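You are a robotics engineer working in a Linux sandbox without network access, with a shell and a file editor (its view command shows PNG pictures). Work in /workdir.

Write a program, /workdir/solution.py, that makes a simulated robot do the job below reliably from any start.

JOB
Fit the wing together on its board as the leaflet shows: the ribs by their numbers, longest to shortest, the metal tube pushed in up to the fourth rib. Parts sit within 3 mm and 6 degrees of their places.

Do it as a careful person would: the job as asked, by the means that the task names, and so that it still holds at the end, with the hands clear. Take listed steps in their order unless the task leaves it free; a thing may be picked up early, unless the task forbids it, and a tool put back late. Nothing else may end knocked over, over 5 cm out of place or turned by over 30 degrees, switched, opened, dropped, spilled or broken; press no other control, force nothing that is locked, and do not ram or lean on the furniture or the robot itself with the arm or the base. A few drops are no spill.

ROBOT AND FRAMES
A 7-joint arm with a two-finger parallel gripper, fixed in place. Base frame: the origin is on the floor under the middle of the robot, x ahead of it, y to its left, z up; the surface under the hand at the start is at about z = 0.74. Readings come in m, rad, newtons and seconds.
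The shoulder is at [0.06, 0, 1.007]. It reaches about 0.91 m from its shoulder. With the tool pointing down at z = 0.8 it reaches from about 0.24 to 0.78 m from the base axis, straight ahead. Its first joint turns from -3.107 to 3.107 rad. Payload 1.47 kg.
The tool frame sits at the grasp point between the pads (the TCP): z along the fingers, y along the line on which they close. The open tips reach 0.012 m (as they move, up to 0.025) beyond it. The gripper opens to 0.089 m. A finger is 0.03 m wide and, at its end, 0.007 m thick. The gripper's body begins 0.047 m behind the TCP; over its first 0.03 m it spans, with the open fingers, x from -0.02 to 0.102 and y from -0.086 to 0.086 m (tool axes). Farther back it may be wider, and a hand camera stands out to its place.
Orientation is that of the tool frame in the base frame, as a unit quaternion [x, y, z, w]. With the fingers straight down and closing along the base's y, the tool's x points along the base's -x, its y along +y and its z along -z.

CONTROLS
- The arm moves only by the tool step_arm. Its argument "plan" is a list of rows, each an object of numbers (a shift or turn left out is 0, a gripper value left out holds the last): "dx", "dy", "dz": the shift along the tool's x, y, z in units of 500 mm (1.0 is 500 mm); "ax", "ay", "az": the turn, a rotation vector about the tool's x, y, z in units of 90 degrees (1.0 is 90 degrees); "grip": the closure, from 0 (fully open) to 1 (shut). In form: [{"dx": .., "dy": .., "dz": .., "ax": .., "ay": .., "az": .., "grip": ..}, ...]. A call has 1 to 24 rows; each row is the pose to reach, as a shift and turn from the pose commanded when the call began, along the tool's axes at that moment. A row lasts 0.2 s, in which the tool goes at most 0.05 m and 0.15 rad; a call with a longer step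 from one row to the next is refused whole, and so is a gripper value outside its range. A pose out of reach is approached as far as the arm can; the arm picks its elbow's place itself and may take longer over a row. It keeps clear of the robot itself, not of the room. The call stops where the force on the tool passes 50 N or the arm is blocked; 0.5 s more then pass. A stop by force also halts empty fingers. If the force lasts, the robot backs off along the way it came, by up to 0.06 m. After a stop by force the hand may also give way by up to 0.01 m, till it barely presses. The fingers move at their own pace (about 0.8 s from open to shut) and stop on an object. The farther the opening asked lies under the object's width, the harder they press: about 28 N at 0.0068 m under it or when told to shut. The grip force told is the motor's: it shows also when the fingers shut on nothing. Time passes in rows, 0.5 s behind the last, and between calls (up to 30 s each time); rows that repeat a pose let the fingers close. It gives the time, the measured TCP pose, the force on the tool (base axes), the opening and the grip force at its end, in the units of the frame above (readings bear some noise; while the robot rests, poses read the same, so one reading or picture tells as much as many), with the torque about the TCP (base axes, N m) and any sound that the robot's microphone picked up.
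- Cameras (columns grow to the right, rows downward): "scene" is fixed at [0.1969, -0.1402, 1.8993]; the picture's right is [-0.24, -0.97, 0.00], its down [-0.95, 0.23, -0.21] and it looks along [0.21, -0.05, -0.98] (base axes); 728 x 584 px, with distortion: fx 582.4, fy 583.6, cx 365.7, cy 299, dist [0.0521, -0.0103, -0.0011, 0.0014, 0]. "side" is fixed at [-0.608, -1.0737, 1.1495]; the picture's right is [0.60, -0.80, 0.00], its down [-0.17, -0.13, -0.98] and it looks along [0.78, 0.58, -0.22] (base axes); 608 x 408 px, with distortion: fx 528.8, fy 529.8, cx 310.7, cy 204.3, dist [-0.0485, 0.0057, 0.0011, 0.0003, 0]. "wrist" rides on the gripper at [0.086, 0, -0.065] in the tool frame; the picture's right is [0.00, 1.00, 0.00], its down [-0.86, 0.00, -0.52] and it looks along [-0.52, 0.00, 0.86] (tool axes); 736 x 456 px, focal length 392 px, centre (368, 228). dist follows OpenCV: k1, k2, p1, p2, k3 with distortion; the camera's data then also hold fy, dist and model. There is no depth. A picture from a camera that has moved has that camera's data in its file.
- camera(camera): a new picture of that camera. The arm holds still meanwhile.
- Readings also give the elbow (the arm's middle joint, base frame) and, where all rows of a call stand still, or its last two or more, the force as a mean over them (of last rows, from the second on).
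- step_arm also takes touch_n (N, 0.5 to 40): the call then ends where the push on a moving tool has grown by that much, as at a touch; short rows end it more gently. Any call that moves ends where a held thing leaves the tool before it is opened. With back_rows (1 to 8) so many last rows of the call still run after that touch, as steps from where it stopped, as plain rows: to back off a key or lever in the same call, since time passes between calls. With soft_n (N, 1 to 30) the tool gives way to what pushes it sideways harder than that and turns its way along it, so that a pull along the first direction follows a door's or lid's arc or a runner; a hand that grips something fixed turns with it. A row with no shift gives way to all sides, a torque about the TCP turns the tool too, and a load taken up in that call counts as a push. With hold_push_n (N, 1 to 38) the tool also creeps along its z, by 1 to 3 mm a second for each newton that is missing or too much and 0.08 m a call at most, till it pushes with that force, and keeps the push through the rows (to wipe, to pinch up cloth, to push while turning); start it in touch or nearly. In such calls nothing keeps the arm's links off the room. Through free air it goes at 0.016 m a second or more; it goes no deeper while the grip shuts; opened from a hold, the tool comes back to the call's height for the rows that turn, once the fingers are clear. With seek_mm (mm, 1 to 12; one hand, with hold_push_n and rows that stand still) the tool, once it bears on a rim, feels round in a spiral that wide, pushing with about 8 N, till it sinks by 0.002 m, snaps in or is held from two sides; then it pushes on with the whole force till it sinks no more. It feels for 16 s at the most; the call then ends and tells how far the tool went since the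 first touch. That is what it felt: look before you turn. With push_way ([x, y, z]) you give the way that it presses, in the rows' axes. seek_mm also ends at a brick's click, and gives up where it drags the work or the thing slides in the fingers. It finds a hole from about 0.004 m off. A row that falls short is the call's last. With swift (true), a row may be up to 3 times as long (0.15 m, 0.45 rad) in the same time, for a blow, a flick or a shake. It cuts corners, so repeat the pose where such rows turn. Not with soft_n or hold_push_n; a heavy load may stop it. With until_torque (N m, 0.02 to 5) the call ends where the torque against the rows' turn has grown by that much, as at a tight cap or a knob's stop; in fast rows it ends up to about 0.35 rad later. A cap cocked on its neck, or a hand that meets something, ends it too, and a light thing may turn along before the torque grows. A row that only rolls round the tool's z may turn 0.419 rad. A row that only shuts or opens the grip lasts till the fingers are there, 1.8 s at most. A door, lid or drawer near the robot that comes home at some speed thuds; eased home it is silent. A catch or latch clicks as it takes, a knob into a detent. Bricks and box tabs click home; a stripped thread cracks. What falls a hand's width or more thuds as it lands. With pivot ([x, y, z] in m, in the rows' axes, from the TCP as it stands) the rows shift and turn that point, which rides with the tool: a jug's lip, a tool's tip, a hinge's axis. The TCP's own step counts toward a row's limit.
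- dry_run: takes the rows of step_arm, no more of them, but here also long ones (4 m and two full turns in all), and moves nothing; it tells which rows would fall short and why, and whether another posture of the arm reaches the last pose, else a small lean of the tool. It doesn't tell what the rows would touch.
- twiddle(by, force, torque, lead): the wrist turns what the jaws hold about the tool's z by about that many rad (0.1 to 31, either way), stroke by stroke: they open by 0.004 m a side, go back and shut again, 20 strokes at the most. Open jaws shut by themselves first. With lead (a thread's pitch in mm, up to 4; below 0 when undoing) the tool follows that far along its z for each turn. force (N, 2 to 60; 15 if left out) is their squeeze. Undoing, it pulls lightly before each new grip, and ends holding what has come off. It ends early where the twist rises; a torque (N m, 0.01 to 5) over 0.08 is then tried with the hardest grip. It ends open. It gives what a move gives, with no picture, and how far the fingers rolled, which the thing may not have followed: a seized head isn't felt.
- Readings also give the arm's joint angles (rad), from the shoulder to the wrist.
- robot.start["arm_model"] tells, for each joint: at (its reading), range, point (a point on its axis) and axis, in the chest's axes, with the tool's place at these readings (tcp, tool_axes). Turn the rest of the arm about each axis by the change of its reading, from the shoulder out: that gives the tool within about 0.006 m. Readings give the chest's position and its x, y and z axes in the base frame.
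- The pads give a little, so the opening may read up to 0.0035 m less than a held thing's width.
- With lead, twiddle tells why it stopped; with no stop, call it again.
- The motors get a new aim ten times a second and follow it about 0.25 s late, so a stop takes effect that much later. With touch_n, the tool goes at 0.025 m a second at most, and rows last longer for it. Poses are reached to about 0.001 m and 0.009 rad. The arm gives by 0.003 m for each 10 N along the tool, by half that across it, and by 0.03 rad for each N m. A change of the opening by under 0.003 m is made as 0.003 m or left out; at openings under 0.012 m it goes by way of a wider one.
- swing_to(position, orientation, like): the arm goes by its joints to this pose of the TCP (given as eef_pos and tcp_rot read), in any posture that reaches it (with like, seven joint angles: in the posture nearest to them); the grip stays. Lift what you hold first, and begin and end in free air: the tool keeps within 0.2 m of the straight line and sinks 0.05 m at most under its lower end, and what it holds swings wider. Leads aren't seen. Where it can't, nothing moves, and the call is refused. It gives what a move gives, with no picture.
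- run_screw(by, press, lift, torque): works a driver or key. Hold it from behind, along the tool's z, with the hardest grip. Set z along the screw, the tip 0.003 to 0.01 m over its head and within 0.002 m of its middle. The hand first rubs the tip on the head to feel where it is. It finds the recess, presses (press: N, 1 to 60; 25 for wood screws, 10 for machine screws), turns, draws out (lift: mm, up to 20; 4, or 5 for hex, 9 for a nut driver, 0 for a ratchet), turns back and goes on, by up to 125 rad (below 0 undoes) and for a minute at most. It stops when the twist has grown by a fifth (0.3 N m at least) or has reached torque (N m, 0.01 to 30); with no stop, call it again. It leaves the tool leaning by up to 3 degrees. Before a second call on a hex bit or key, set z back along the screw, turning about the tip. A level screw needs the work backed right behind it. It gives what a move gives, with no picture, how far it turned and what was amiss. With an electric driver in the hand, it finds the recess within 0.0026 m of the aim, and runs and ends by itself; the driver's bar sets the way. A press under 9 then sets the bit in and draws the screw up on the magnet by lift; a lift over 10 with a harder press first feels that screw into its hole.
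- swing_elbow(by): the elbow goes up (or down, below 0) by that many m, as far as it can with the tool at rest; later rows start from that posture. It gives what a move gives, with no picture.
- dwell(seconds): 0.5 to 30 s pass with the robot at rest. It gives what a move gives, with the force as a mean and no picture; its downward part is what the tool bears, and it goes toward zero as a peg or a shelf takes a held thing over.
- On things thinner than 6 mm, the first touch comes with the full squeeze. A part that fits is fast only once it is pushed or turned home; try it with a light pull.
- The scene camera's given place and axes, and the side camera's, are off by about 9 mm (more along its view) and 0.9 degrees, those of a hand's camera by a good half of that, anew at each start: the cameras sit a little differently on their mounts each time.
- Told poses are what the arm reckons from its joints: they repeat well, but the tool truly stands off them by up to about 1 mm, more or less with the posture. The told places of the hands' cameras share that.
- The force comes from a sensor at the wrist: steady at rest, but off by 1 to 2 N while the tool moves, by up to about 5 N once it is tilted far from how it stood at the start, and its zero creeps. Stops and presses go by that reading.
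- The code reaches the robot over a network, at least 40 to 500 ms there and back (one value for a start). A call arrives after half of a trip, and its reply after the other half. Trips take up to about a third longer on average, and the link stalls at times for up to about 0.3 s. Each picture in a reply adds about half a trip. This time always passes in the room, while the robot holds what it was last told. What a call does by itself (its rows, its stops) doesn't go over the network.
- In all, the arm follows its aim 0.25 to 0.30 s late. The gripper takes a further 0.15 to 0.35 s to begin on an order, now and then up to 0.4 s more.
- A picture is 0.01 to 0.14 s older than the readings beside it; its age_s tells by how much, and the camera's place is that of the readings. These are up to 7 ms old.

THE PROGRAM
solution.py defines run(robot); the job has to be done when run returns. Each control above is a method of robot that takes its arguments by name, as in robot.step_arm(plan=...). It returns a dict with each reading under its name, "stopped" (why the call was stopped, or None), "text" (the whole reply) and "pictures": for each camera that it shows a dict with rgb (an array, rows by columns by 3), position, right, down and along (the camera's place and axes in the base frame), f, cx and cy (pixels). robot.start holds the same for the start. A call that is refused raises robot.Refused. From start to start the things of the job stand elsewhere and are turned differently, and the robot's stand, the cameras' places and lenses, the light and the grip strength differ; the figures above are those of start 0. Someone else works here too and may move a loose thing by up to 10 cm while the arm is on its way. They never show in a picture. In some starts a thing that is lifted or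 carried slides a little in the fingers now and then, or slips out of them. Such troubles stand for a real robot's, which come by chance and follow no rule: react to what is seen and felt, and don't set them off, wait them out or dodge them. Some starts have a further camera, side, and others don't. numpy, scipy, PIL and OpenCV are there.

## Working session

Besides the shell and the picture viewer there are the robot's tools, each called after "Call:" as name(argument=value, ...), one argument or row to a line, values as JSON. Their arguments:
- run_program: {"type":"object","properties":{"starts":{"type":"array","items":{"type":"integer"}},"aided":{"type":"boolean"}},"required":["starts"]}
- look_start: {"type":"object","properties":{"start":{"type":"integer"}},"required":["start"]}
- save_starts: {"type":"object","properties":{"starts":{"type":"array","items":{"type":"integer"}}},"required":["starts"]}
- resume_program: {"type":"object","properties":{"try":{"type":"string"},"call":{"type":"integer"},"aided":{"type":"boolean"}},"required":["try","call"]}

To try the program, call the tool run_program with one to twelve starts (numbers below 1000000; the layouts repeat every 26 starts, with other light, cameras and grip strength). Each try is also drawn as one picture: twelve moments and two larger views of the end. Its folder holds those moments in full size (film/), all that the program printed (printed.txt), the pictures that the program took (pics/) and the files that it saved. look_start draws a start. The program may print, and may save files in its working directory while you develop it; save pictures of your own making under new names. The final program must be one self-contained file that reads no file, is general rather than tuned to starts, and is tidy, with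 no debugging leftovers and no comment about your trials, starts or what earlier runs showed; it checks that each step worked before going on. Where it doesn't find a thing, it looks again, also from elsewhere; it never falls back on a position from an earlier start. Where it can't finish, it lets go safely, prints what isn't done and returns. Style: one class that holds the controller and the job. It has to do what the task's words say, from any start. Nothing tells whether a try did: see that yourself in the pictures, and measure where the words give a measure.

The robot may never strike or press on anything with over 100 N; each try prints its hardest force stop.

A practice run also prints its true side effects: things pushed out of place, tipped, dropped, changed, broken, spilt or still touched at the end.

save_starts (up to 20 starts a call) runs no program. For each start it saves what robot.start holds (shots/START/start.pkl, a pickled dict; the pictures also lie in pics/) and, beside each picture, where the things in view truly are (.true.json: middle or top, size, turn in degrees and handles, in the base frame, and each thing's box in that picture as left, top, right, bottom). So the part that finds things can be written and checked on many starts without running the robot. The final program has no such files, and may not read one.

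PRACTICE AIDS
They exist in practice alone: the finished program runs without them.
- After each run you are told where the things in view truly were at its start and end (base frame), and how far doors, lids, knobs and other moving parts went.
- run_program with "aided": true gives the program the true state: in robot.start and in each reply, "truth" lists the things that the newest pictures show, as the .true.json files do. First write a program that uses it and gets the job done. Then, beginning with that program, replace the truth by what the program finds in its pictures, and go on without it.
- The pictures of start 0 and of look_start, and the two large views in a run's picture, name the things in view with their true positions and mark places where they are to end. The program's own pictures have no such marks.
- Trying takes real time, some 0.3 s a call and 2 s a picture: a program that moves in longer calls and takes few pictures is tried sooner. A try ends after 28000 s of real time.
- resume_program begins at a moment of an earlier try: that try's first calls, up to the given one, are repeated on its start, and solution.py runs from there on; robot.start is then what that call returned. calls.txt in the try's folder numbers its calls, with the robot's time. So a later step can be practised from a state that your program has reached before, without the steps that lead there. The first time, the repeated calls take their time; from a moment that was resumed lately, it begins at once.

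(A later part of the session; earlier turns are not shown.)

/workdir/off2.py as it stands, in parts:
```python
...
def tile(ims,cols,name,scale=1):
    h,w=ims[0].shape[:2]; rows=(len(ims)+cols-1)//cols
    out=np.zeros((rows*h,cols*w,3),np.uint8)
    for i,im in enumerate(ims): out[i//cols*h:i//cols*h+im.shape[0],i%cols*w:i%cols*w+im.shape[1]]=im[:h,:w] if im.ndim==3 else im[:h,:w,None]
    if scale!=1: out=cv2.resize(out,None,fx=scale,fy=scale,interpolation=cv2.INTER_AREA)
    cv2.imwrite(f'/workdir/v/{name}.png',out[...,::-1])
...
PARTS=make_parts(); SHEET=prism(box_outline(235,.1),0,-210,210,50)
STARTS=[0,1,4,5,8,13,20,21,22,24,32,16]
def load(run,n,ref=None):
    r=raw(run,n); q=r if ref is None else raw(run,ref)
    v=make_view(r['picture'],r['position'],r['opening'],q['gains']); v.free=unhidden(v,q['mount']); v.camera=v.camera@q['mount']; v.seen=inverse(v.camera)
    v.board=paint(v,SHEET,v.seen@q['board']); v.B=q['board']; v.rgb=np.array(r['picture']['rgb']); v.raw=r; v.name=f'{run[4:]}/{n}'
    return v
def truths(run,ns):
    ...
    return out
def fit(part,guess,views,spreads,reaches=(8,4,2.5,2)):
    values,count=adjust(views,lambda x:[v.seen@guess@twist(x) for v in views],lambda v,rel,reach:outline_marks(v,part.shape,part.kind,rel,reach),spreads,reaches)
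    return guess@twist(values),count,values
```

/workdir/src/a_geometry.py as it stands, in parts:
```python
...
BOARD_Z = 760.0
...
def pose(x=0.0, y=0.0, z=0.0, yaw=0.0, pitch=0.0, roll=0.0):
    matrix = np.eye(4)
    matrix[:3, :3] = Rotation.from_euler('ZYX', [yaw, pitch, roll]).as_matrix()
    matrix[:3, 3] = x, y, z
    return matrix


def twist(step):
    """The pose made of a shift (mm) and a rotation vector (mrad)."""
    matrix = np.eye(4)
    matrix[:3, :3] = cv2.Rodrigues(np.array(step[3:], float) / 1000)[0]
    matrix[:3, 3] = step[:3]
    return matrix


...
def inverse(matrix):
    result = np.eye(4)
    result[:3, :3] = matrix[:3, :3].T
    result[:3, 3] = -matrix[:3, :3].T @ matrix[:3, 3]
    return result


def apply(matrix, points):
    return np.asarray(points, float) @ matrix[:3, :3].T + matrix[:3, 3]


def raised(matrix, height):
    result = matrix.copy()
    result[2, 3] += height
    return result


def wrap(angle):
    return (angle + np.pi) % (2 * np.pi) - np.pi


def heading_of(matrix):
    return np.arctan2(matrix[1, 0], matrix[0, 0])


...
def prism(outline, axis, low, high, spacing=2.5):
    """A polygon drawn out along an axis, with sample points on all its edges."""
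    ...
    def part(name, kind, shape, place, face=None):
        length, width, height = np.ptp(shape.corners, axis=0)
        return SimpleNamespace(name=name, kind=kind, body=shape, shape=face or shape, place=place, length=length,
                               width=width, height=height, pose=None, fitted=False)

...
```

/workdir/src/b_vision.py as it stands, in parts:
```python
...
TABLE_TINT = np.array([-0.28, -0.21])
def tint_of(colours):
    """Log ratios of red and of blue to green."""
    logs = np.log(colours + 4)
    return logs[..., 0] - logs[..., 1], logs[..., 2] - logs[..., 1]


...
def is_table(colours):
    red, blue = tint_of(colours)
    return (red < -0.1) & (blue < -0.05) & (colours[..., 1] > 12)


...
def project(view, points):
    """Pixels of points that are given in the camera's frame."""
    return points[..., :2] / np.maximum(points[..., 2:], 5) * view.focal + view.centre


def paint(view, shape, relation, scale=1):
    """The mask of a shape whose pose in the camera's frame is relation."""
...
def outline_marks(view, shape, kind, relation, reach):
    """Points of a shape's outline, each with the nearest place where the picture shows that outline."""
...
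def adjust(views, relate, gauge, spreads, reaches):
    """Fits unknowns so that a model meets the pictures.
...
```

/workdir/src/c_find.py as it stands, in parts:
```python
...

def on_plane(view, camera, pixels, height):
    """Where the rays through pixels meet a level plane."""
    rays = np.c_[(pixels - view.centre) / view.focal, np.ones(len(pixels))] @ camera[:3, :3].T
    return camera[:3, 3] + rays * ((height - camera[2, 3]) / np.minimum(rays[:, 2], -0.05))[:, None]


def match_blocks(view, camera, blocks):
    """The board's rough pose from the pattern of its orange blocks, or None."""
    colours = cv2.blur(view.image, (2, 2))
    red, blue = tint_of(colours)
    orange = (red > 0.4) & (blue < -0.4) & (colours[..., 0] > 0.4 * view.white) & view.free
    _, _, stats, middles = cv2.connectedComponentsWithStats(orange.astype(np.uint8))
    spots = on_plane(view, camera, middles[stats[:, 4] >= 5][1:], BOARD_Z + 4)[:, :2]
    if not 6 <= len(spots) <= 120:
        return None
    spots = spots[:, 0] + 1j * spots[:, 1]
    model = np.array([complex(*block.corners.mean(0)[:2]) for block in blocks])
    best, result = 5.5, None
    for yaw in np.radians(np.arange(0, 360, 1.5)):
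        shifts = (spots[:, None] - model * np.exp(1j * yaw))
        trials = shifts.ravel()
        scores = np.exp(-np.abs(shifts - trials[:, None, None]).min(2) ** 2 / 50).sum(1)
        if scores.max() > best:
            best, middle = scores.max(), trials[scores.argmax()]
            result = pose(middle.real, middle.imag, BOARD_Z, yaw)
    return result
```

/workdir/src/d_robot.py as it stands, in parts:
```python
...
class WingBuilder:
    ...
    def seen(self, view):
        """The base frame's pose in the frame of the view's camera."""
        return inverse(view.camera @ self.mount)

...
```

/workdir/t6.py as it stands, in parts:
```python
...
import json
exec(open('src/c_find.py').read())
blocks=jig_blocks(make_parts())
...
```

```bash
cd /workdir; python3 - <<'E'
s=open('src/c_find.py').read()
s=s.replace("def on_plane(view, camera, pixels, height):","def on_plane(view, pixels, height):").replace("@ camera[:3, :3].T\n    return camera[:3, 3] + rays * ((height - camera[2, 3])","@ view.camera[:3, :3].T\n    return view.camera[:3, 3] + rays * ((height - view.camera[2, 3])")
s=s.replace("def match_blocks(view, camera, blocks):","def match_blocks(view, blocks):").replace("on_plane(view, camera, middles","on_plane(view, middles")
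s+='''

def materials(view):
    """Maps of the picture for each material: 1 where it shows, -1 where something else does, 0 where unknown."""
    colours = cv2.GaussianBlur(view.image, (0, 0), 0.7)
    table = is_table(colours) & view.free
    if table.mean() > 0.02:
        weight = cv2.blur(table.astype(np.float32), (81, 81))[..., None]
        light = cv2.blur(colours * table[..., None], (81, 81)) + 0.03 * np.median(colours[table], 0)
        colours = colours * (weight + 0.03) / light * np.exp([TABLE_TINT[0], 0, TABLE_TINT[1]]) * 115
    red, blue = tint_of(colours)
    level, warmth = colours[..., 1] / 200, red - blue
    wood = (red > -0.02) & (red < 0.72) & (warmth > 0.2)
    grey = (red > -0.09) & (warmth < 0.2) & (view.board == 0)
    masks = dict(wood=wood, edge=wood & (red < 0.19) & (level > 0.6) & (warmth < 0.8),
                 spar=wood & ((red > 0.16) | (level < 0.6)), tip=(red > 0.75) & (blue > -0.4) & (level > 0.08),
                 carbon=(red > -0.1) & (warmth < 0.25) & (level < 0.5), tube=grey & (level > 0.42))
    return {name: np.where(mask, 1, -1).astype(np.float32) * view.free for name, mask in masks.items()}


def lay_flat(view, layer, height, cell):
    """A map of the picture as seen from above on a level plane, and the place of the map's middle."""
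    middle = on_plane(view, view.centre[None], height)[0]
    half = int(min(1.15 * np.linalg.norm(middle - view.camera[:3, 3]), 500) / cell)
    grid = np.arange(-half, half + 1) * cell
    points = np.dstack([*np.meshgrid(grid, grid), np.zeros((len(grid),) * 2)]) + middle
    pixels = project(view, apply(view.seen, points)).astype(np.float32)
    return cv2.remap(layer, pixels[..., 0], pixels[..., 1], cv2.INTER_LINEAR), middle


def find_bars(view, layer, length, width, height, least, cell=2.0):
    """Poses of rectangles that are filled with a material and have little of it round them, best first."""
    flat, middle = lay_flat(view, layer, height, cell)
    half = len(flat) // 2
    inner = [int(size / cell) | 1 for size in (length - 4, width - 2)]
    boxes = [inner, (inner[0] + 14, inner[1]), (inner[0], inner[1] + 10), (inner[0], inner[1] + 14)]
    peaks = []
    for angle in np.arange(0, 180, 1.0 if length > 10 * width else 2.0):
        turned = cv2.warpAffine(flat, cv2.getRotationMatrix2D((half, half), angle, 1), flat.shape)
        bar, longer, wide, wider = (cv2.boxFilter(turned, -1, box, normalize=False) for box in boxes)
        fill = bar / np.prod(inner)
        score = fill - 0.15 * (longer - bar) / (14 * inner[1]) - 0.4 * (wider - wide) / (4 * inner[0])
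        score[fill < least] = 0
        while score.max() > least + 0.2:
            row, column = np.unravel_index(score.argmax(), score.shape)
            place = pose(*middle, np.radians(angle)) @ pose((column - half) * cell, (row - half) * cell)
            peaks.append((score[row, column], place))
            score[max(0, row - inner[1] - 4):row + inner[1] + 5] = 0
    found = []
    for _, place in sorted(peaks, key=lambda peak: -peak[0]):
        if not any(overlap(place, other, length, width + 12) for other in found):
            found.append(place)
    return found


def overlap(place, other, length, width):
    """Whether two rectangles lie along each other."""
    x, y, _ = apply(inverse(other) @ place, np.outer(np.linspace(-0.5, 0.5, 9), (length, 0, 0))).T
    return ((abs(x) < length / 2) & (abs(y) < width)).mean() > 0.3
'''
open('src/c_find.py','w').write(s)
E
cat > t8.py <<'E'
from off2 import *
import sys
ims=[]
for s in STARTS:
    run=f'010_start{s}'; TT=truths(run,range(8,19))
    for n in (8,9,10):
        v=load(run,n); t=time.time(); M=materials(v); out=[]
        for name,layer,L,W,z,least in (('spar','spar',334,4,756,.35),('LE','edge',334,6,758,.35),('TE','edge',334,22,757,.35),('carb','carbon',320,6,758,.35),('tube','tube',170,6,757,.35),('rack','wood',212,100,745,.6),('tip','tip',104,24,756,.4)):
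            for P in find_bars(v,M[layer],L,W,z,least):
                best=min(TT,key=lambda k:np.linalg.norm(TT[k][:2,3]-P[:2,3]) if not (k.startswith('rib ') and k!='rib rack') and k!='strip rest' else 1e9); e=inverse(TT[best])@P
                d=np.linalg.norm(e[:2,3]); out.append(f"{name}>{best[:6]}({e[0,3]:.0f},{e[1,3]:.0f},{np.degrees(wrap(2*heading_of(e))/2):.0f})" if d<25 else f"{name}>??")
        print(s,n,f'{time.time()-t:.1f}s',' '.join(out))
        if n==10 and s in (0,8,24,13):
            im=np.zeros_like(v.rgb)
            for k,c in (('spar',(160,80,0)),('edge',(255,255,0)),('carbon',(0,0,255)),('tube',(255,255,255)),('tip',(255,0,0))): im[M[k]>0]=c
            ims.append(im)
tile(ims,2,'a')
E
python3 t8.py
```

```text
0 8 4.2s spar>?? spar>?? spar>?? carb>?? tube>?? tube>?? tube>?? tube>?? tube>?? tube>?? tube>?? tube>?? tube>?? tube>?? tube>?? tube>?? tube>?? tube>?? tube>?? tube>?? tube>?? tube>?? tube>?? tube>?? tube>?? tube>?? tube>?? tube>?? tube>?? tube>?? tube>?? tube>?? tube>?? tube>?? tube>?? tube>?? tube>?? tube>?? rack>rib ra(-0,1,0) tip>tip bl(-3,1,-1)
0 9 3.1s spar>main s(3,2,0) spar>traili(4,16,-1) spar>?? LE>leadin(5,-0,-1) LE>traili(3,6,-3) TE>leadin(5,-2,0) TE>traili(3,2,0) tube>?? tube>?? tube>?? tube>?? tube>?? tube>?? tube>?? tube>?? tube>?? tube>?? tube>?? tube>?? rack>rib ra(5,13,8)
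0 10 3.6s spar>rear s(-1,5,0) spar>main s(5,2,0) spar>?? LE>traili(1,-0,0) LE>leadin(1,-0,0) TE>traili(1,-0,0) carb>carbon(-1,-0,0) tube>tube(2,1,1) tube>?? tube>?? tube>?? tube>?? tube>?? tube>?? tube>?? tube>?? tube>?? tube>?? tube>?? tube>?? tube>?? tube>?? tube>?? tube>?? tube>?? tube>?? tube>?? tube>?? tube>?? tube>?? tube>?? tube>?? tube>?? tube>?? tube>?? tube>?? tube>?? tube>?? tube>?? tube>?? tube>?? tube>?? tube>?? tube>?? tube>?? tube>??
1 8 3.3s spar>?? tube>?? tube>?? tube>?? tube>?? tube>?? tube>?? tube>?? tube>?? tube>?? tube>?? tube>?? tube>?? tube>?? tube>?? tube>?? tube>?? tube>?? tube>?? tube>?? tube>?? tube>?? tube>?? tube>?? tube>?? tube>?? tube>?? tube>?? tube>?? tube>?? tube>?? tube>?? tube>?? tube>?? tube>?? tube>?? tube>?? rack>rib ra(0,-1,1) tip>tip bl(-2,0,-1)
1 9 2.7s spar>rear s(3,-1,0) spar>main s(2,-0,0) carb>carbon(0,1,0) tube>?? tube>?? tube>?? tube>?? tube>?? tube>??
1 10 3.0s spar>main s(-5,-1,-1) spar>rear s(4,-1,0) spar>?? LE>traili(-1,-0,0) LE>leadin(-2,-0,0) TE>traili(-1,-0,0) carb>carbon(-0,-1,0) tube>tube(1,0,-1) tube>?? tube>?? tube>?? tube>?? tube>?? tube>?? tube>?? tube>?? tube>?? tube>?? tube>?? tube>?? tube>?? tube>?? tube>?? tube>?? tube>?? tube>?? tube>?? tube>?? tube>?? tube>?? tube>?? tube>?? tube>?? tube>?? tube>??
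4 8 4.8s spar>?? tube>?? tube>?? tube>?? tube>?? tube>?? tube>?? tube>?? tube>?? tube>?? tube>?? tube>?? tube>?? tube>?? tube>?? tube>?? tube>?? tube>?? tube>?? tube>?? tube>?? tube>?? tube>?? tube>?? tube>?? tube>?? tube>?? tube>?? tube>?? tube>?? tube>?? tube>?? tube>?? tube>?? tube>?? tube>?? tube>?? tube>?? tube>?? tube>?? tube>?? tube>?? tube>?? tube>?? tube>?? tube>?? tube>?? tube>?? tube>?? tube>?? rack>rib ra(-1,0,0) tip>tip bl(-2,3,-3)
4 9 3.4s spar>rear s(-2,1,1) spar>traili(-0,12,1) spar>main s(1,1,0) LE>leadin(2,-2,0) LE>traili(3,6,0) TE>leadin(2,-2,0) TE>traili(2,-2,1) carb>carbon(0,2,0) tube>?? tube>?? tube>?? tube>?? tube>?? tube>?? tube>?? tube>?? tube>?? tube>?? tube>?? rack>rib ra(4,-4,2)
4 10 3.8s spar>main s(-1,1,0) spar>rear s(-2,1,0) spar>?? LE>traili(-0,0,1) LE>leadin(-2,1,1) TE>traili(-0,0,1) carb>carbon(2,1,1) tube>tube(-0,0,0) tube>?? tube>?? tube>?? tube>?? tube>?? tube>?? tube>?? tube>?? tube>?? tube>?? tube>?? tube>?? tube>?? tube>?? tube>?? tube>?? tube>?? tube>?? tube>?? tube>?? tube>?? tube>?? tube>?? tube>?? tube>?? tube>?? tube>?? tube>?? tube>?? tube>?? tube>?? tube>?? tube>?? tube>?? tube>?? tube>?? tube>??
5 8 4.5s spar>?? spar>?? spar>?? tube>?? tube>?? tube>?? tube>?? tube>?? tube>?? tube>?? tube>?? tube>?? tube>?? tube>?? tube>?? tube>?? tube>?? tube>?? tube>?? tube>?? tube>?? tube>?? tube>?? tube>?? tube>?? tube>?? tube>?? tube>?? tube>?? tube>?? tube>?? tube>?? tube>?? tube>?? tube>?? tube>?? tube>?? tube>?? tube>?? tube>?? tube>?? tube>?? tube>?? rack>rib ra(0,1,1) tip>tip bl(-3,4,0)
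5 9 4.3s spar>rear s(2,-0,0) spar>main s(4,-5,1) spar>leadin(4,0,-1) LE>leadin(5,1,-2) TE>leadin(4,-3,0) carb>carbon(1,-1,0) tube>?? tube>?? tube>?? tube>?? tube>?? tube>?? tube>?? tube>?? tube>?? tube>?? tube>?? tube>?? tube>?? tube>?? tube>?? tube>?? rack>rib ra(5,9,-9)
5 10 4.9s spar>main s(-0,0,0) spar>rear s(1,-0,0) spar>rear s(1,15,89) LE>traili(2,1,0) LE>leadin(2,1,0) TE>traili(2,1,0) tube>tube(2,-0,0) tube>?? tube>carbon(23,1,0) tube>?? tube>?? tube>?? tube>?? tube>?? tube>?? tube>?? tube>?? tube>?? tube>?? tube>?? tube>?? tube>?? tube>?? tube>?? tube>?? tube>?? tube>?? tube>?? tube>?? tube>?? tube>?? tube>?? tube>?? tube>?? tube>?? tube>?? tube>?? tube>?? tube>?? tube>?? tube>?? tube>?? tube>?? tube>?? tube>?? tube>?? tube>?? tube>?? tube>?? tube>?? tube>??
8 8 3.9s spar>?? tube>?? tube>?? tube>?? tube>?? tube>?? tube>?? tube>?? tube>?? tube>?? tube>?? tube>?? tube>?? tube>?? tube>?? tube>?? tube>?? tube>?? tube>?? tube>?? tube>?? tube>?? tube>?? tube>?? tube>?? tube>?? tube>?? tube>?? tube>?? tube>?? tube>?? tube>?? tube>?? tube>?? tube>?? tube>?? tube>?? rack>rib ra(-0,-1,0) tip>tip bl(-3,3,-1)
8 9 3.0s spar>leadin(1,2,1) spar>main s(3,-0,2) spar>traili(-3,16,2) spar>?? spar>?? spar>?? LE>leadin(-3,-6,1) tube>?? tube>?? tube>?? tube>?? tube>?? tube>?? tube>?? tube>?? tip>tip bl(6,5,-1)
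8 10 3.9s spar>rear s(-0,3,0) spar>main s(1,2,-1) spar>?? LE>traili(1,-0,0) LE>leadin(-1,-1,1) TE>traili(1,-0,0) carb>carbon(-0,1,1) tube>tube(1,-1,1) tube>?? tube>?? tube>?? tube>?? tube>?? tube>?? tube>?? tube>?? tube>?? tube>?? tube>?? tube>?? tube>?? tube>?? tube>?? tube>?? tube>?? tube>?? tube>?? tube>?? tube>?? tube>?? tube>?? tube>?? tube>?? tube>?? tube>?? tube>?? tube>?? tube>?? tube>?? tube>?? tube>?? tube>?? tube>?? tube>??
13 8 4.1s spar>?? spar>?? carb>?? tube>?? tube>?? tube>?? tube>?? tube>?? tube>?? tube>?? tube>?? tube>?? tube>?? tube>?? tube>?? tube>?? tube>?? tube>?? tube>?? tube>?? tube>?? tube>?? tube>?? tube>?? tube>?? tube>?? tube>?? tube>?? tube>?? tube>?? tube>?? tube>?? tube>?? tube>?? tube>?? tube>?? tube>?? tube>?? tube>?? rack>rib ra(-0,-1,1) tip>tip bl(-2,2,-1)
13 9 3.4s spar>rear s(-4,-0,0) spar>main s(-5,-2,0) spar>leadin(-3,0,1) LE>?? carb>carbon(-0,1,0) tube>?? tube>?? tube>?? tube>?? tube>?? tube>?? tube>?? tube>?? tube>?? tube>?? tube>?? tube>?? tube>?? tube>?? tube>?? tube>?? tube>?? tube>?? tube>?? tube>?? tube>?? tube>?? tube>?? rack>rib ra(7,-0,5) tip>tip bl(-3,2,-1)
13 10 3.9s spar>main s(2,1,0) spar>rear s(-3,1,0) spar>traili(5,-12,0) spar>?? LE>traili(-3,-0,0) LE>leadin(0,0,0) TE>traili(-3,-0,0) tube>tube(-1,1,0) tube>?? tube>?? tube>?? tube>?? tube>?? tube>?? tube>?? tube>?? tube>?? tube>?? tube>?? tube>?? tube>?? tube>?? tube>?? tube>?? tube>?? tube>?? tube>?? tube>?? tube>?? tube>?? tube>?? tube>?? tube>?? tube>?? tube>?? tube>?? tube>?? tube>?? tube>?? tube>??
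20 8 4.2s spar>?? spar>main s(-23,-4,4) spar>?? tube>?? tube>?? tube>?? tube>?? tube>?? tube>?? tube>?? tube>?? tube>?? tube>?? tube>?? tube>?? tube>?? tube>?? tube>?? tube>?? tube>?? tube>?? tube>?? tube>?? tube>?? tube>?? tube>?? tube>?? tube>?? tube>?? tube>?? tube>?? tube>?? tube>?? tube>?? tube>?? tube>?? tube>?? tube>?? tube>?? rack>rib ra(-1,0,0) tip>tip bl(-2,1,0)
20 9 3.4s spar>main s(0,2,0) spar>traili(3,10,0) LE>leadin(5,-5,0) LE>traili(10,3,1) TE>leadin(5,-4,-1) TE>traili(8,-2,-1) carb>carbon(1,-0,-1) tube>?? tube>?? tube>?? tube>?? tube>?? tube>?? tube>?? tube>?? tube>?? tube>?? tube>?? tube>?? tube>?? tube>?? tube>?? tube>?? tube>?? tip>tip bl(-5,1,0)
20 10 4.2s spar>rear s(-2,4,0) spar>main s(-20,3,0) spar>?? LE>traili(0,-1,0) LE>leadin(2,-1,0) TE>traili(0,-1,0) carb>carbon(-0,1,0) tube>tube(2,-0,0) tube>?? tube>?? tube>?? tube>?? tube>?? tube>?? tube>?? tube>?? tube>?? tube>?? tube>?? tube>?? tube>?? tube>?? tube>?? tube>?? tube>?? tube>?? tube>?? tube>?? tube>?? tube>?? tube>?? tube>?? tube>?? tube>?? tube>?? tube>?? tube>?? tube>?? tube>?? tube>?? tube>?? tube>?? tube>?? tube>?? tube>?? tube>?? tube>?? tube>?? tube>?? tube>?? tube>?? tube>??
21 8 4.5s spar>?? carb>?? tube>?? tube>?? tube>?? tube>?? tube>?? tube>?? tube>?? tube>?? tube>?? tube>?? tube>?? tube>?? tube>?? tube>?? tube>?? tube>?? tube>?? tube>?? tube>?? tube>?? tube>?? tube>?? tube>?? tube>?? tube>?? tube>?? tube>?? tube>?? tube>?? tube>?? tube>?? tube>?? tube>?? tube>?? tube>?? tube>?? tube>?? tube>?? tube>?? tube>?? tube>?? tube>?? tube>?? rack>rib ra(0,-1,-1) tip>tip bl(-4,2,0)
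21 9 3.3s spar>traili(1,13,0) spar>rear s(1,-1,0) spar>main s(4,-5,1) LE>traili(1,5,0) TE>traili(1,-1,0) carb>carbon(1,1,-1) tube>?? tube>?? tube>?? tube>?? tube>?? tube>?? tube>?? tube>?? tube>?? tube>?? tube>?? tube>?? tube>?? tube>?? tube>?? tube>?? tube>?? tube>?? tube>?? tube>?? tube>?? tube>?? tube>?? tube>?? tube>??
21 10 3.7s spar>rear s(2,0,0) spar>main s(5,2,0) spar>?? LE>traili(-0,-1,0) LE>leadin(0,-2,0) TE>traili(-0,-1,0) carb>carbon(-0,-0,0) tube>tube(2,-0,0) tube>?? tube>?? tube>?? tube>?? tube>?? tube>?? tube>?? tube>?? tube>?? tube>?? tube>?? tube>?? tube>?? tube>?? tube>?? tube>?? tube>?? tube>?? tube>?? tube>?? tube>?? tube>?? tube>?? tube>?? tube>?? tube>?? tube>?? tube>?? tube>?? tube>?? tube>?? tube>?? tube>?? tube>?? tube>??
22 8 5.1s spar>?? spar>?? carb>?? tube>?? tube>?? tube>?? tube>?? tube>?? tube>?? tube>?? tube>?? tube>?? tube>?? tube>?? tube>?? tube>?? tube>?? tube>?? tube>?? tube>?? tube>?? tube>?? tube>?? tube>?? tube>?? tube>?? tube>?? tube>?? tube>?? tube>?? tube>?? tube>?? tube>?? tube>?? tube>?? tube>?? tube>?? tube>?? tube>?? tube>?? rack>rib ra(-1,-1,1) tip>tip bl(-1,3,0)
22 9 4.6s spar>rear s(-1,3,0) spar>?? spar>traili(4,17,-2) spar>?? LE>leadin(3,1,-1) TE>leadin(4,-1,0) carb>carbon(2,3,-1) tube>?? tube>?? tube>?? tube>?? tube>?? tube>?? tube>?? tube>?? tube>?? tube>?? tube>?? tube>?? tube>?? tube>?? tube>?? tube>?? tube>?? tube>?? tube>?? tube>?? tube>?? tube>?? tube>?? tube>?? tube>?? tube>?? tube>?? tube>?? tube>?? tube>?? tube>?? tube>?? tube>?? tube>??
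22 10 4.5s spar>main s(-3,-5,0) spar>rear s(-4,1,0) spar>?? LE>traili(-3,-1,0) LE>leadin(-1,-1,0) TE>traili(-3,-1,0) carb>carbon(-3,-1,0) tube>tube(-2,0,0) tube>?? tube>?? tube>?? tube>?? tube>?? tube>?? tube>?? tube>?? tube>?? tube>?? tube>?? tube>?? tube>?? tube>?? tube>?? tube>?? tube>?? tube>?? tube>?? tube>?? tube>?? tube>?? tube>?? tube>?? tube>?? tube>?? tube>?? tube>?? tube>?? tube>?? tube>?? tube>?? tube>?? tube>?? tube>?? tube>?? tube>?? tube>?? tube>?? tube>??
24 8 5.2s spar>?? spar>?? carb>?? tube>?? tube>?? tube>?? tube>?? tube>?? tube>?? tube>?? tube>?? tube>?? tube>?? tube>?? tube>?? tube>?? tube>?? tube>?? tube>?? tube>?? tube>?? tube>?? tube>?? tube>?? tube>?? tube>?? tube>?? tube>?? tube>?? tube>?? tube>?? tube>?? tube>?? tube>?? tube>?? tube>?? tube>?? tube>?? tube>?? tube>?? tube>?? tube>?? tube>?? tube>?? tube>?? tube>?? tube>?? tube>?? rack>rib ra(0,0,0)
24 9 3.9s spar>rear s(5,-1,1) spar>main s(5,-4,2) spar>?? LE>?? LE>leadin(5,7,-3) carb>carbon(3,0,0) tube>?? tube>?? tube>?? tube>?? tube>?? tube>?? tube>?? tube>?? tube>?? tube>?? tube>?? tube>?? tube>?? tube>?? tube>?? tube>?? tube>??
24 10 4.2s spar>rear s(-1,1,0) spar>main s(-0,-1,-1) spar>?? LE>traili(-2,0,0) LE>leadin(2,2,0) TE>traili(0,0,0) carb>?? tube>tube(-0,1,0) tube>?? tube>?? tube>?? tube>?? tube>?? tube>?? tube>?? tube>?? tube>?? tube>?? tube>?? tube>?? tube>?? tube>?? tube>?? tube>?? tube>?? tube>?? tube>?? tube>?? tube>?? tube>?? tube>?? tube>?? tube>?? tube>?? tube>?? tube>?? tube>?? tube>?? tube>??
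32 8 4.1s spar>?? tube>?? tube>?? tube>?? tube>?? tube>?? tube>?? tube>?? tube>?? tube>?? tube>?? tube>?? tube>?? tube>?? tube>?? tube>?? tube>?? tube>?? tube>?? tube>?? tube>?? tube>?? tube>?? tube>?? tube>?? tube>?? tube>?? tube>?? tube>?? tube>?? tube>?? tube>?? tube>?? tube>?? tube>?? tube>?? tube>?? tube>?? rack>rib ra(-0,0,1) tip>tip bl(0,4,-0)
32 9 4.0s spar>traili(2,12,0) spar>rear s(4,-1,0) spar>main s(7,-4,0) LE>leadin(0,-1,-1) LE>traili(2,4,1) TE>leadin(-2,-2,0) TE>traili(2,-0,0) carb>carbon(1,2,0) tube>?? tube>?? tube>?? tube>?? tube>?? tube>?? tube>?? tube>?? tube>?? tube>?? tube>?? rack>rib ra(4,6,-5)
32 10 5.5s spar>rear s(-1,-0,0) spar>main s(-2,1,-1) spar>?? spar>?? LE>leadin(0,-1,0) LE>traili(2,1,0) TE>traili(2,1,0) carb>carbon(-0,1,0) tube>tube(2,-0,0) tube>?? tube>?? tube>?? tube>?? tube>?? tube>?? tube>?? tube>?? tube>?? tube>?? tube>?? tube>?? tube>?? tube>?? tube>?? tube>?? tube>?? tube>?? tube>?? tube>?? tube>?? tube>?? tube>?? tube>?? tube>?? tube>?? tube>?? tube>?? tube>?? tube>?? tube>?? tube>?? tube>??
16 8 4.8s spar>?? tube>?? tube>?? tube>?? tube>?? tube>?? tube>?? tube>?? tube>?? tube>?? tube>?? tube>?? tube>?? tube>?? tube>?? tube>?? tube>?? tube>?? tube>?? tube>?? tube>?? tube>?? tube>?? tube>?? tube>?? tube>?? tube>?? tube>?? tube>?? tube>?? tube>?? tube>?? tube>?? tube>?? tube>?? tube>?? rack>rib ra(-0,-2,1) tip>tip bl(-0,0,-2)
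16 9 3.7s spar>rear s(-0,-0,0) spar>main s(2,1,0) spar>traili(4,12,0) LE>leadin(4,-2,-1) LE>traili(2,9,-2) TE>leadin(4,-2,-1) carb>carbon(2,2,-1) tube>?? tube>?? tube>?? tube>?? tube>?? tube>?? tube>?? tube>?? tube>?? tube>?? tube>?? tube>?? tube>?? rack>rib ra(9,8,-9) tip>tip bl(2,-1,4)
16 10 5.1s spar>main s(7,3,0) spar>rear s(3,1,0) spar>?? LE>traili(1,-0,0) LE>leadin(1,-0,0) TE>traili(1,-0,0) carb>carbon(-1,2,0) tube>tube(1,0,0) tube>?? tube>?? tube>?? tube>?? tube>?? tube>?? tube>?? tube>?? tube>?? tube>?? tube>?? tube>?? tube>?? tube>?? tube>?? tube>?? tube>?? tube>?? tube>?? tube>?? tube>?? tube>?? tube>?? tube>?? tube>?? tube>?? tube>?? tube>?? tube>?? tube>?? tube>?? tube>?? tube>?? tube>?? tube>?? tube>?? tube>?? tube>?? tube>?? tube>?? tube>?? tube>?? tube>?? tube>?? tube>?? tube>?? tube>?? tube>??
```

View /workdir/v/a.png

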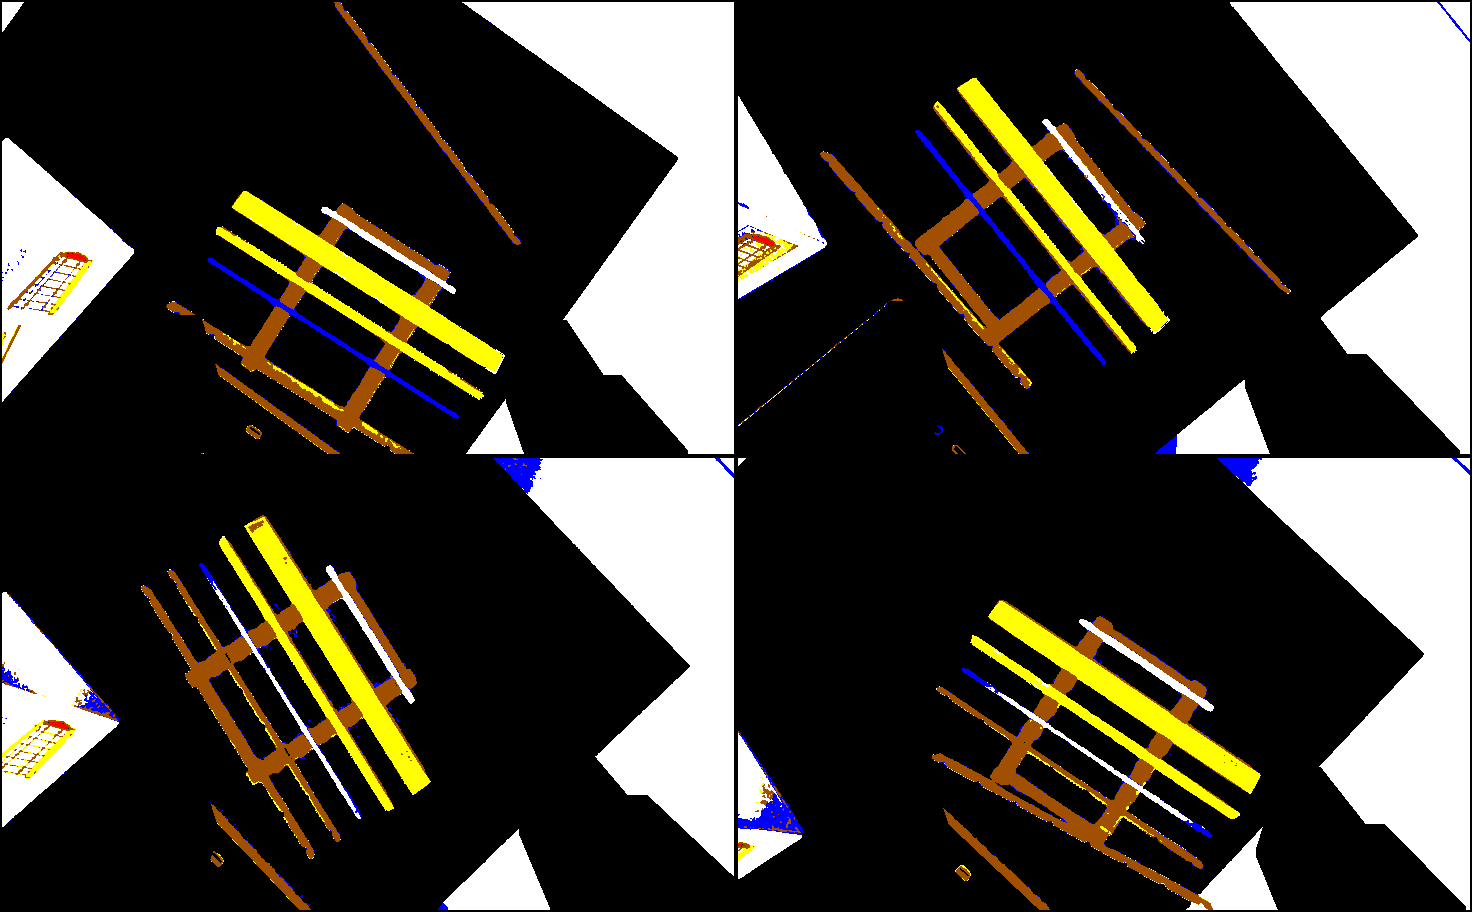

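```bash
cd /workdir; python3 - <<'E'
s=open('src/c_find.py').read()
a=s.index("def materials(view):"); b=s.index("def lay_flat")
s=s[:a]+'''def materials(view):
    """A map of the picture for each material: 1 where it shows, -1 where something else does, 0 where unknown."""
    colours = cv2.GaussianBlur(view.image, (0, 0), 0.7)
    table = is_table(colours) & view.free
    if table.mean() > 0.02:
        weight = cv2.blur(table.astype(np.float32), (81, 81))[..., None]
        light = cv2.blur(colours * table[..., None], (81, 81)) + 0.03 * np.median(colours[table], 0)
        colours = colours * (weight + 0.03) / light * np.exp([TABLE_TINT[0], 0, TABLE_TINT[1]]) * 115
    red, blue = tint_of(colours)
    level, warmth = colours[..., 1] / 200, red - blue
    grey = (red > -0.1) & (warmth < 0.23)
    span = np.ones((int(16 * view.focal / (view.camera[2, 3] - BOARD_Z)) | 1,) * 2, np.uint8)
    beyond = cv2.morphologyEx((grey & view.free & (view.board == 0)).astype(np.uint8), cv2.MORPH_OPEN, span)
    beyond = cv2.morphologyEx(cv2.dilate(beyond, span), cv2.MORPH_CLOSE, span, iterations=3) > 0
    wood = (red > -0.02) & (red < 0.72) & (warmth > 0.2)
    masks = dict(rib=wood, edge=wood & (red < 0.19) & (level > 0.6) & (warmth < 0.8),
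                 spar=wood & ((red > 0.16) | (level < 0.6)), tip=(red > 0.75) & (blue > -0.4) & (level > 0.08),
                 carbon=grey & (level < np.where(view.board, 0.4, 0.75)), tube=grey & (level > 0.35) & (view.board == 0))
    return {kind: np.where(mask & ~beyond, 1, -1).astype(np.float32) * view.clear for kind, mask in masks.items()}


'''+s[b:]
s+='''

def fit(part, guess, views, spreads, reaches=(8, 4, 2.5, 2)):
    """The pose near a guess at which a part's outline meets the pictures, and how many of its points agree."""
    values, count = adjust(views, lambda x: [view.seen @ guess @ twist(x) for view in views],
                           lambda view, relation, reach: outline_marks(view, part.shape, part.kind, relation, reach),
                           spreads, reaches)
    return guess @ twist(values), count


def cover(view, layer, shape, place):
    """The area of a shape's silhouette that shows a material, less the area that does not."""
    mask = paint(view, shape, view.seen @ place, 3)
    return float((cv2.resize(mask.astype(np.float32), layer.shape[::-1], interpolation=cv2.INTER_AREA) * layer).sum())


def likeness(view, layer, shape, place):
    """1 where a material fills a shape's silhouette and is nowhere round it, 0 where nothing sets it off."""
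    mask = paint(view, shape, view.seen @ place)
    ring = cv2.dilate(mask, np.ones((9, 9), np.uint8)) > cv2.dilate(mask, np.ones((5, 5), np.uint8))
    if mask.sum() < 50 or not ring.any():
        return 0.0
    return float(layer[mask > 0].mean() - layer[ring].mean()) / 2
'''
open('src/c_find.py','w').write(s)
s=open('off2.py').read()
s=s.replace("v.B=q['board'];","v.B=q['board']; v.clear=v.free&~(cv2.dilate(paint(v,SLAB,v.seen@q['board']),np.ones((5,5),np.uint8))>cv2.erode(v.board,np.ones((5,5),np.uint8)));")
s=s.replace("STARTS=[","SLAB=prism([(-117.5,-20),(117.5,-20),(117.5,0),(-117.5,0)],0,-210,210,50)\nSTARTS=[")
s=s[:s.index("def fit(part")]
open('off2.py','w').write(s)
E
cat > t8.py <<'E'
from off2 import *
for s in STARTS:
    run=f'010_start{s}'; TT=truths(run,range(8,19))
    for n in (8,9,10):
        v=load(run,n); t=time.time(); M=materials(v); out=[]
        for i,W in ((0,4),(2,6),(3,22),(12,6),(14,6),(13,24)):
            p=PARTS[i]
            for P in find_bars(v,M[p.kind],p.length,W,757,.35)[:5]:
                opts=[fit(p,raised(P@pose(yaw=f),746-757 if i!=13 else 740-757),[v],[6,4,5 if i!=13 else 1,.1,15 if i!=13 else .1,20 if i!=13 else 60]) for f in ((0,np.pi) if i in(2,13) else (0,))]
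                F,c=max(opts,key=lambda o:likeness(v,M[p.kind],p.shape,o[0])); l=likeness(v,M[p.kind],p.shape,F)
                best=min(TT,key=lambda k:np.linalg.norm(TT[k][:2,3]-F[:2,3]) if not k.startswith('rib ') and k!='strip rest' else 1e9); e=inverse(TT[best])@F
                d=np.linalg.norm(e[:2,3]); out.append(f"{p.name[:2]}>"+(f"{best[:2]}({e[0,3]:.0f},{e[1,3]:.0f},{e[2,3]:.0f})" if d<25 else "??")+f"{l:.2f}/{c}")
        if n==10 or s in (0,20,24): print(s,n,' '.join(out))
        else: print(s,n,' '.join(o for o in out if '??' in o or o[:2]!=o[3:5] and o[3:5]!='re'))
E
python3 t8.py
```

```text
0 8 ma>??0.21/66 ma>??0.22/74 ti>ti(-0,-0,0)0.80/189
0 9 ma>ma(-0,1,-0)0.74/282 ma>tr(-1,14,-4)0.27/9 ma>??0.09/15 le>le(1,-4,-5)0.95/207 le>tr(1,5,-3)0.85/60 tr>le(2,-4,-3)0.70/102 tr>tr(2,-3,-4)0.78/159 ca>ca(1,-1,-1)0.50/95 tu>??0.52/65
0 10 ma>re(-0,-0,-4)0.90/208 ma>ma(0,2,-2)0.68/167 le>tr(1,-6,-7)0.50/144 le>le(-1,1,-6)0.84/244 tr>tr(1,0,-1)0.97/267 ca>ca(-5,3,-11)0.57/175 tu>tu(-1,-1,-5)0.73/61
1 8 
1 9 tu>??0.46/65 tu>??0.41/35
1 10 ma>ma(-5,3,-12)0.67/187 ma>re(0,0,-3)0.80/269 le>tr(-0,6,-5)0.52/129 le>le(0,-0,-3)0.98/224 tr>tr(-1,-1,-1)1.00/254 ca>ca(-1,-0,-5)0.63/210 tu>tu(0,-2,-4)0.79/63 tu>??0.57/92
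4 8 ma>??0.24/71
4 9 ma>tr(-2,8,-1)0.34/123 le>tr(-1,5,-3)0.50/126 tr>le(-1,0,2)0.71/132 tu>??0.49/61 tu>??0.49/66
4 10 ma>ma(-2,1,0)0.78/241 ma>re(-1,0,-1)0.78/279 le>tr(-0,-6,-7)0.49/145 le>le(1,2,-5)0.88/99 tr>tr(-1,0,-0)0.98/272 ca>ca(0,1,-0)0.65/208 tu>tu(-0,-0,-4)0.82/68 tu>??0.56/118
5 8 ma>??0.23/63 ma>??0.07/15
5 9 ma>le(-1,-1,-2)0.34/121 tr>le(2,-6,-4)0.69/81 tu>??0.41/46
5 10 ma>ma(-1,0,0)0.76/236 ma>re(-0,0,-1)0.69/224 ma>re(4,17,-10)0.22/51 le>tr(1,7,-4)0.52/126 le>le(1,1,-5)0.95/251 tr>tr(1,0,0)0.99/259 ca>ca(1,1,-0)0.68/196 tu>tu(1,-1,-5)0.80/61 tu>re(14,-19,-7)0.71/117
8 8 
8 9 ma>le(-1,1,-0)0.25/133 ma>??0.31/18 ma>le(-4,-17,-12)0.12/20 ma>??0.20/5 ca>??0.62/27 tu>??0.49/61 tu>??0.49/63 tu>??0.43/46
8 10 ma>re(-1,-0,-1)0.85/204 ma>ma(0,-0,-2)0.78/272 le>tr(-0,-7,-7)0.48/136 le>le(-2,1,-9)0.75/113 tr>tr(-0,-0,-1)0.97/235 ca>ca(-0,1,-1)0.65/163 tu>tu(-0,-0,-4)0.76/51 tu>??0.34/15
13 8 ma>??0.20/62
13 9 ma>le(-1,-0,-2)0.58/121 tu>??0.38/62 tu>??0.69/44
13 10 ma>ma(-2,0,-1)0.67/234 ma>re(-1,0,-3)0.67/241 ma>tr(-1,-9,-10)0.05/94 le>tr(-0,6,-5)0.52/128 le>le(0,0,-4)0.92/140 tr>tr(-0,-0,-1)0.98/211 ca>ca(3,2,-9)0.66/214 tu>tu(-0,-1,-5)0.80/60 tu>??0.64/111
20 8 ma>ma(-11,-0,0)0.88/95 ma>??0.20/63 ma>??0.23/75 ti>ti(-0,-0,0)0.83/189
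20 9 ma>ma(-0,-0,0)0.94/313 ma>tr(-1,7,-1)0.30/102 le>le(2,-6,-6)0.81/205 le>tr(-18,2,-3)0.64/63 tr>le(2,-8,-4)0.63/66 tr>tr(2,-6,-6)0.63/161 ca>ca(1,-4,-4)0.45/97 tu>??0.47/62 ti>ti(-0,-0,0)0.61/180
20 10 ma>re(-1,1,0)0.93/296 ma>??0.78/149 le>tr(-0,-6,-6)0.47/134 le>le(-0,0,-4)0.87/182 tr>tr(0,0,0)0.94/269 ca>ca(-0,0,-0)0.60/177 tu>tu(-1,-2,-3)0.74/61
21 8 ma>??0.23/74
21 9 ma>tr(-2,8,-1)0.29/124 le>tr(-1,4,-4)0.42/130 tu>??0.43/64
21 10 ma>re(-1,0,-2)0.81/260 ma>ma(-1,0,-2)0.75/200 le>tr(-0,-6,-7)0.51/135 le>le(1,0,-4)0.70/158 tr>tr(-0,0,-0)0.98/268 ca>ca(-5,3,-11)0.64/184 tu>tu(-1,-2,-4)0.72/60
22 8 ma>??0.25/58 ma>??0.23/71
22 9 ma>??0.64/219 ma>tr(-2,12,1)0.40/69 ma>??0.30/23 tr>le(1,-1,0)0.70/98 tu>??0.46/63 tu>??0.49/60 tu>??0.62/47
22 10 ma>ma(-3,-0,-2)0.95/317 ma>re(-3,1,-3)0.77/286 le>tr(-3,-6,-9)0.51/132 le>le(-3,1,-6)0.89/154 tr>tr(-3,0,-3)0.98/267 ca>ca(-2,0,-3)0.62/184 tu>tu(-2,-1,-7)0.70/65
24 8 ma>??0.23/67
24 9 ma>re(2,-14,-20)0.83/220 ma>ma(-0,-2,-5)0.48/135 ma>??0.20/3 le>ma(-17,-3,-2)0.33/104 le>le(1,-0,-0)0.92/84 ca>ca(1,-5,-6)0.72/172
24 10 ma>re(-1,0,-1)0.69/265 ma>ma(1,5,-12)0.70/234 le>tr(1,7,-5)0.52/128 le>le(0,1,-3)0.93/267 tr>tr(1,0,-0)1.00/253 ca>ca(-2,1,-4)0.65/206 tu>tu(0,-1,-4)0.81/62 tu>??0.60/105
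32 8 ma>??0.16/68
32 9 ma>tr(1,8,-1)0.28/122 le>tr(0,4,-3)0.59/67 tr>le(1,3,1)0.63/131 tu>??0.48/65 tu>??0.46/61
32 10 ma>ma(0,0,-2)0.79/217 ma>re(0,-0,-2)0.79/267 ma>??0.23/58 le>le(1,0,-4)0.91/162 le>tr(1,-6,-7)0.43/146 tr>tr(1,0,0)0.82/265 ca>ca(5,3,-12)0.60/159 tu>tu(0,-1,-4)0.80/63 tu>??0.54/89 tu>??0.51/110
16 8 
16 9 ma>tr(-1,8,-2)0.27/87 le>tr(1,5,-4)0.56/91 tr>le(1,-1,1)0.72/130 tu>??0.52/65
16 10 ma>ma(0,2,-4)0.82/204 ma>re(-0,1,-2)0.81/266 le>tr(-0,-5,-7)0.51/135 le>le(-0,1,-6)0.92/174 tr>tr(0,1,-0)0.99/270 ca>ca(0,1,-1)0.59/168 tu>tu(-0,-1,-4)0.76/62 tu>??0.53/94
```

```bash
cd /workdir; cat > t9.py <<'E'
from off2 import *
rng=np.random.default_rng(0)
for i,n in ((0,11),(1,12),(2,13),(3,14)):
    p=PARTS[i]; print(p.name)
    for s in STARTS:
        run=f'010_start{s}'; T=truths(run,range(8,19))[p.name]
        v=load(run,n); w=load(run,10 if not(s==20 and i==0) else 9); M=materials(v); out=[]
        G=T@twist(rng.normal(size=6)*[2,1,2,0,0,5])
        for q in ((PARTS[:2] if i<2 else [p])):
            for f in (0,np.pi):
                F,c=fit(q,G@pose(yaw=f),[v,w],[4,3,4,1,40,20],(14,8,4,2.5,2))
                F,c=fit(q,F,[v],[1,1,1,.1,5,5],(2.5,2))
                out.append(f"{cover(v,M['rib'],q.shape,F):5.0f}/{c:3d}/{likeness(v,M[q.kind],q.shape,F):.2f}")
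        m=cv2.erode(paint(v,p.shape,v.seen@F),np.ones((3,3),np.uint8))&v.free; r,b=tint_of(v.image[m>0])
        print(f'{s:2d}',' '.join(out),f'hue {np.median(-b)/np.median(r):.2f}' if i<2 else '')
E
python3 t9.py
```

```text
main spar
 0 10320/238/0.72 10254/221/0.72  9391/159/0.72  9265/145/0.72 hue 2.08
 1 10310/180/0.69 10323/178/0.69 10476/256/0.74 10444/243/0.74 hue 1.90
 4 10306/248/0.83 10278/228/0.82  9468/161/0.76  9359/149/0.76 hue 1.93
 5  8715/234/0.84  8673/210/0.83  8352/146/0.85  8294/134/0.86 hue 1.65
 8 11179/315/0.90 11008/286/0.90 10125/208/0.87 10112/178/0.85 hue 2.12
13 11406/278/0.84 11260/249/0.83 10368/153/0.86 10285/154/0.84 hue 1.86
20  7969/326/0.92  7925/301/0.92  7665/310/0.95  7662/298/0.94 hue 1.98
21 10529/268/0.86 10439/243/0.79  9610/153/0.75  9607/134/0.74 hue 2.00
22  9423/329/0.94  9334/305/0.96  8946/289/0.99  8856/242/0.98 hue 2.39
24  7291/275/0.72  7118/248/0.72  7289/160/0.77  7078/152/0.76 hue 1.70
32 10589/251/0.75 10497/230/0.76  9644/157/0.68  9613/145/0.67 hue 1.99
16 10779/240/0.79 10671/216/0.79  9955/160/0.77  9896/144/0.76 hue 1.95
rear spar
 0  7765/297/0.86  7714/270/0.86  8363/319/0.93  8260/297/0.94 hue 1.16
 1 10371/168/0.79 10301/156/0.78 10633/276/0.84 10489/249/0.83 hue 1.03
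 4  8194/260/0.79  8105/243/0.79  8316/280/0.85  8218/255/0.85 hue 1.15
 5  9575/183/0.83  9421/150/0.82  9378/276/0.87  9223/247/0.86 hue 1.14
 8  8382/293/0.89  8248/263/0.90  8795/319/0.95  8664/294/0.95 hue 1.17
13 10570/196/0.83 10528/200/0.82 10335/260/0.87 10212/236/0.86 hue 0.96
20  8518/311/0.89  8347/286/0.89  8773/321/0.97  8594/294/0.97 hue 1.24
21  9554/184/0.80  9427/177/0.81  9656/274/0.87  9527/251/0.86 hue 1.21
22  9256/170/0.78  9161/167/0.78  9717/280/0.85  9550/256/0.84 hue 1.18
24  8654/161/0.75  8566/156/0.76  9179/274/0.82  9132/246/0.82 hue 1.03
32  9405/168/0.80  9257/156/0.80  9592/277/0.85  9422/250/0.84 hue 1.20
16  8940/172/0.71  8881/146/0.72  8862/266/0.78  8710/238/0.78 hue 1.18
leading edge
 0 10028/265/0.74  8081/120/0.57 
 1 12011/262/0.66  9827/121/0.50 
 4 13237/252/0.94 10364/ 68/0.65 
 5 13544/253/0.99 10640/122/0.53 
 8 11199/264/0.57  9898/121/0.43 
13 14834/250/0.89 11434/ 79/0.43 
20 11072/263/0.72  8743/122/0.56 
21  9851/296/0.41  7071/136/0.33 
22 10279/269/0.81  8003/118/0.63 
24 11123/242/0.30  8699/108/0.24 
32 10293/265/0.72  8106/120/0.56 
16 10936/263/0.70  9022/121/0.54 
trailing edge
 0 22162/237/0.96 20094/131/0.94 
 1 25063/188/0.97 22770/121/0.94 
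 4 18028/276/0.82 16425/ 81/0.72 
 5 18916/277/0.80 17240/125/0.68 
 8 23195/225/0.98 21250/153/0.94 
13 21412/271/0.64 19849/122/0.55 
20 21789/271/0.96 19187/131/0.53 
21 22085/185/0.95 20013/125/0.97 
22 19044/274/0.83 16807/124/0.73 
24 23242/195/0.91 20419/121/0.87 
32 20469/270/0.93 18355/128/0.55 
16 22416/230/0.97 20260/125/0.94 
```

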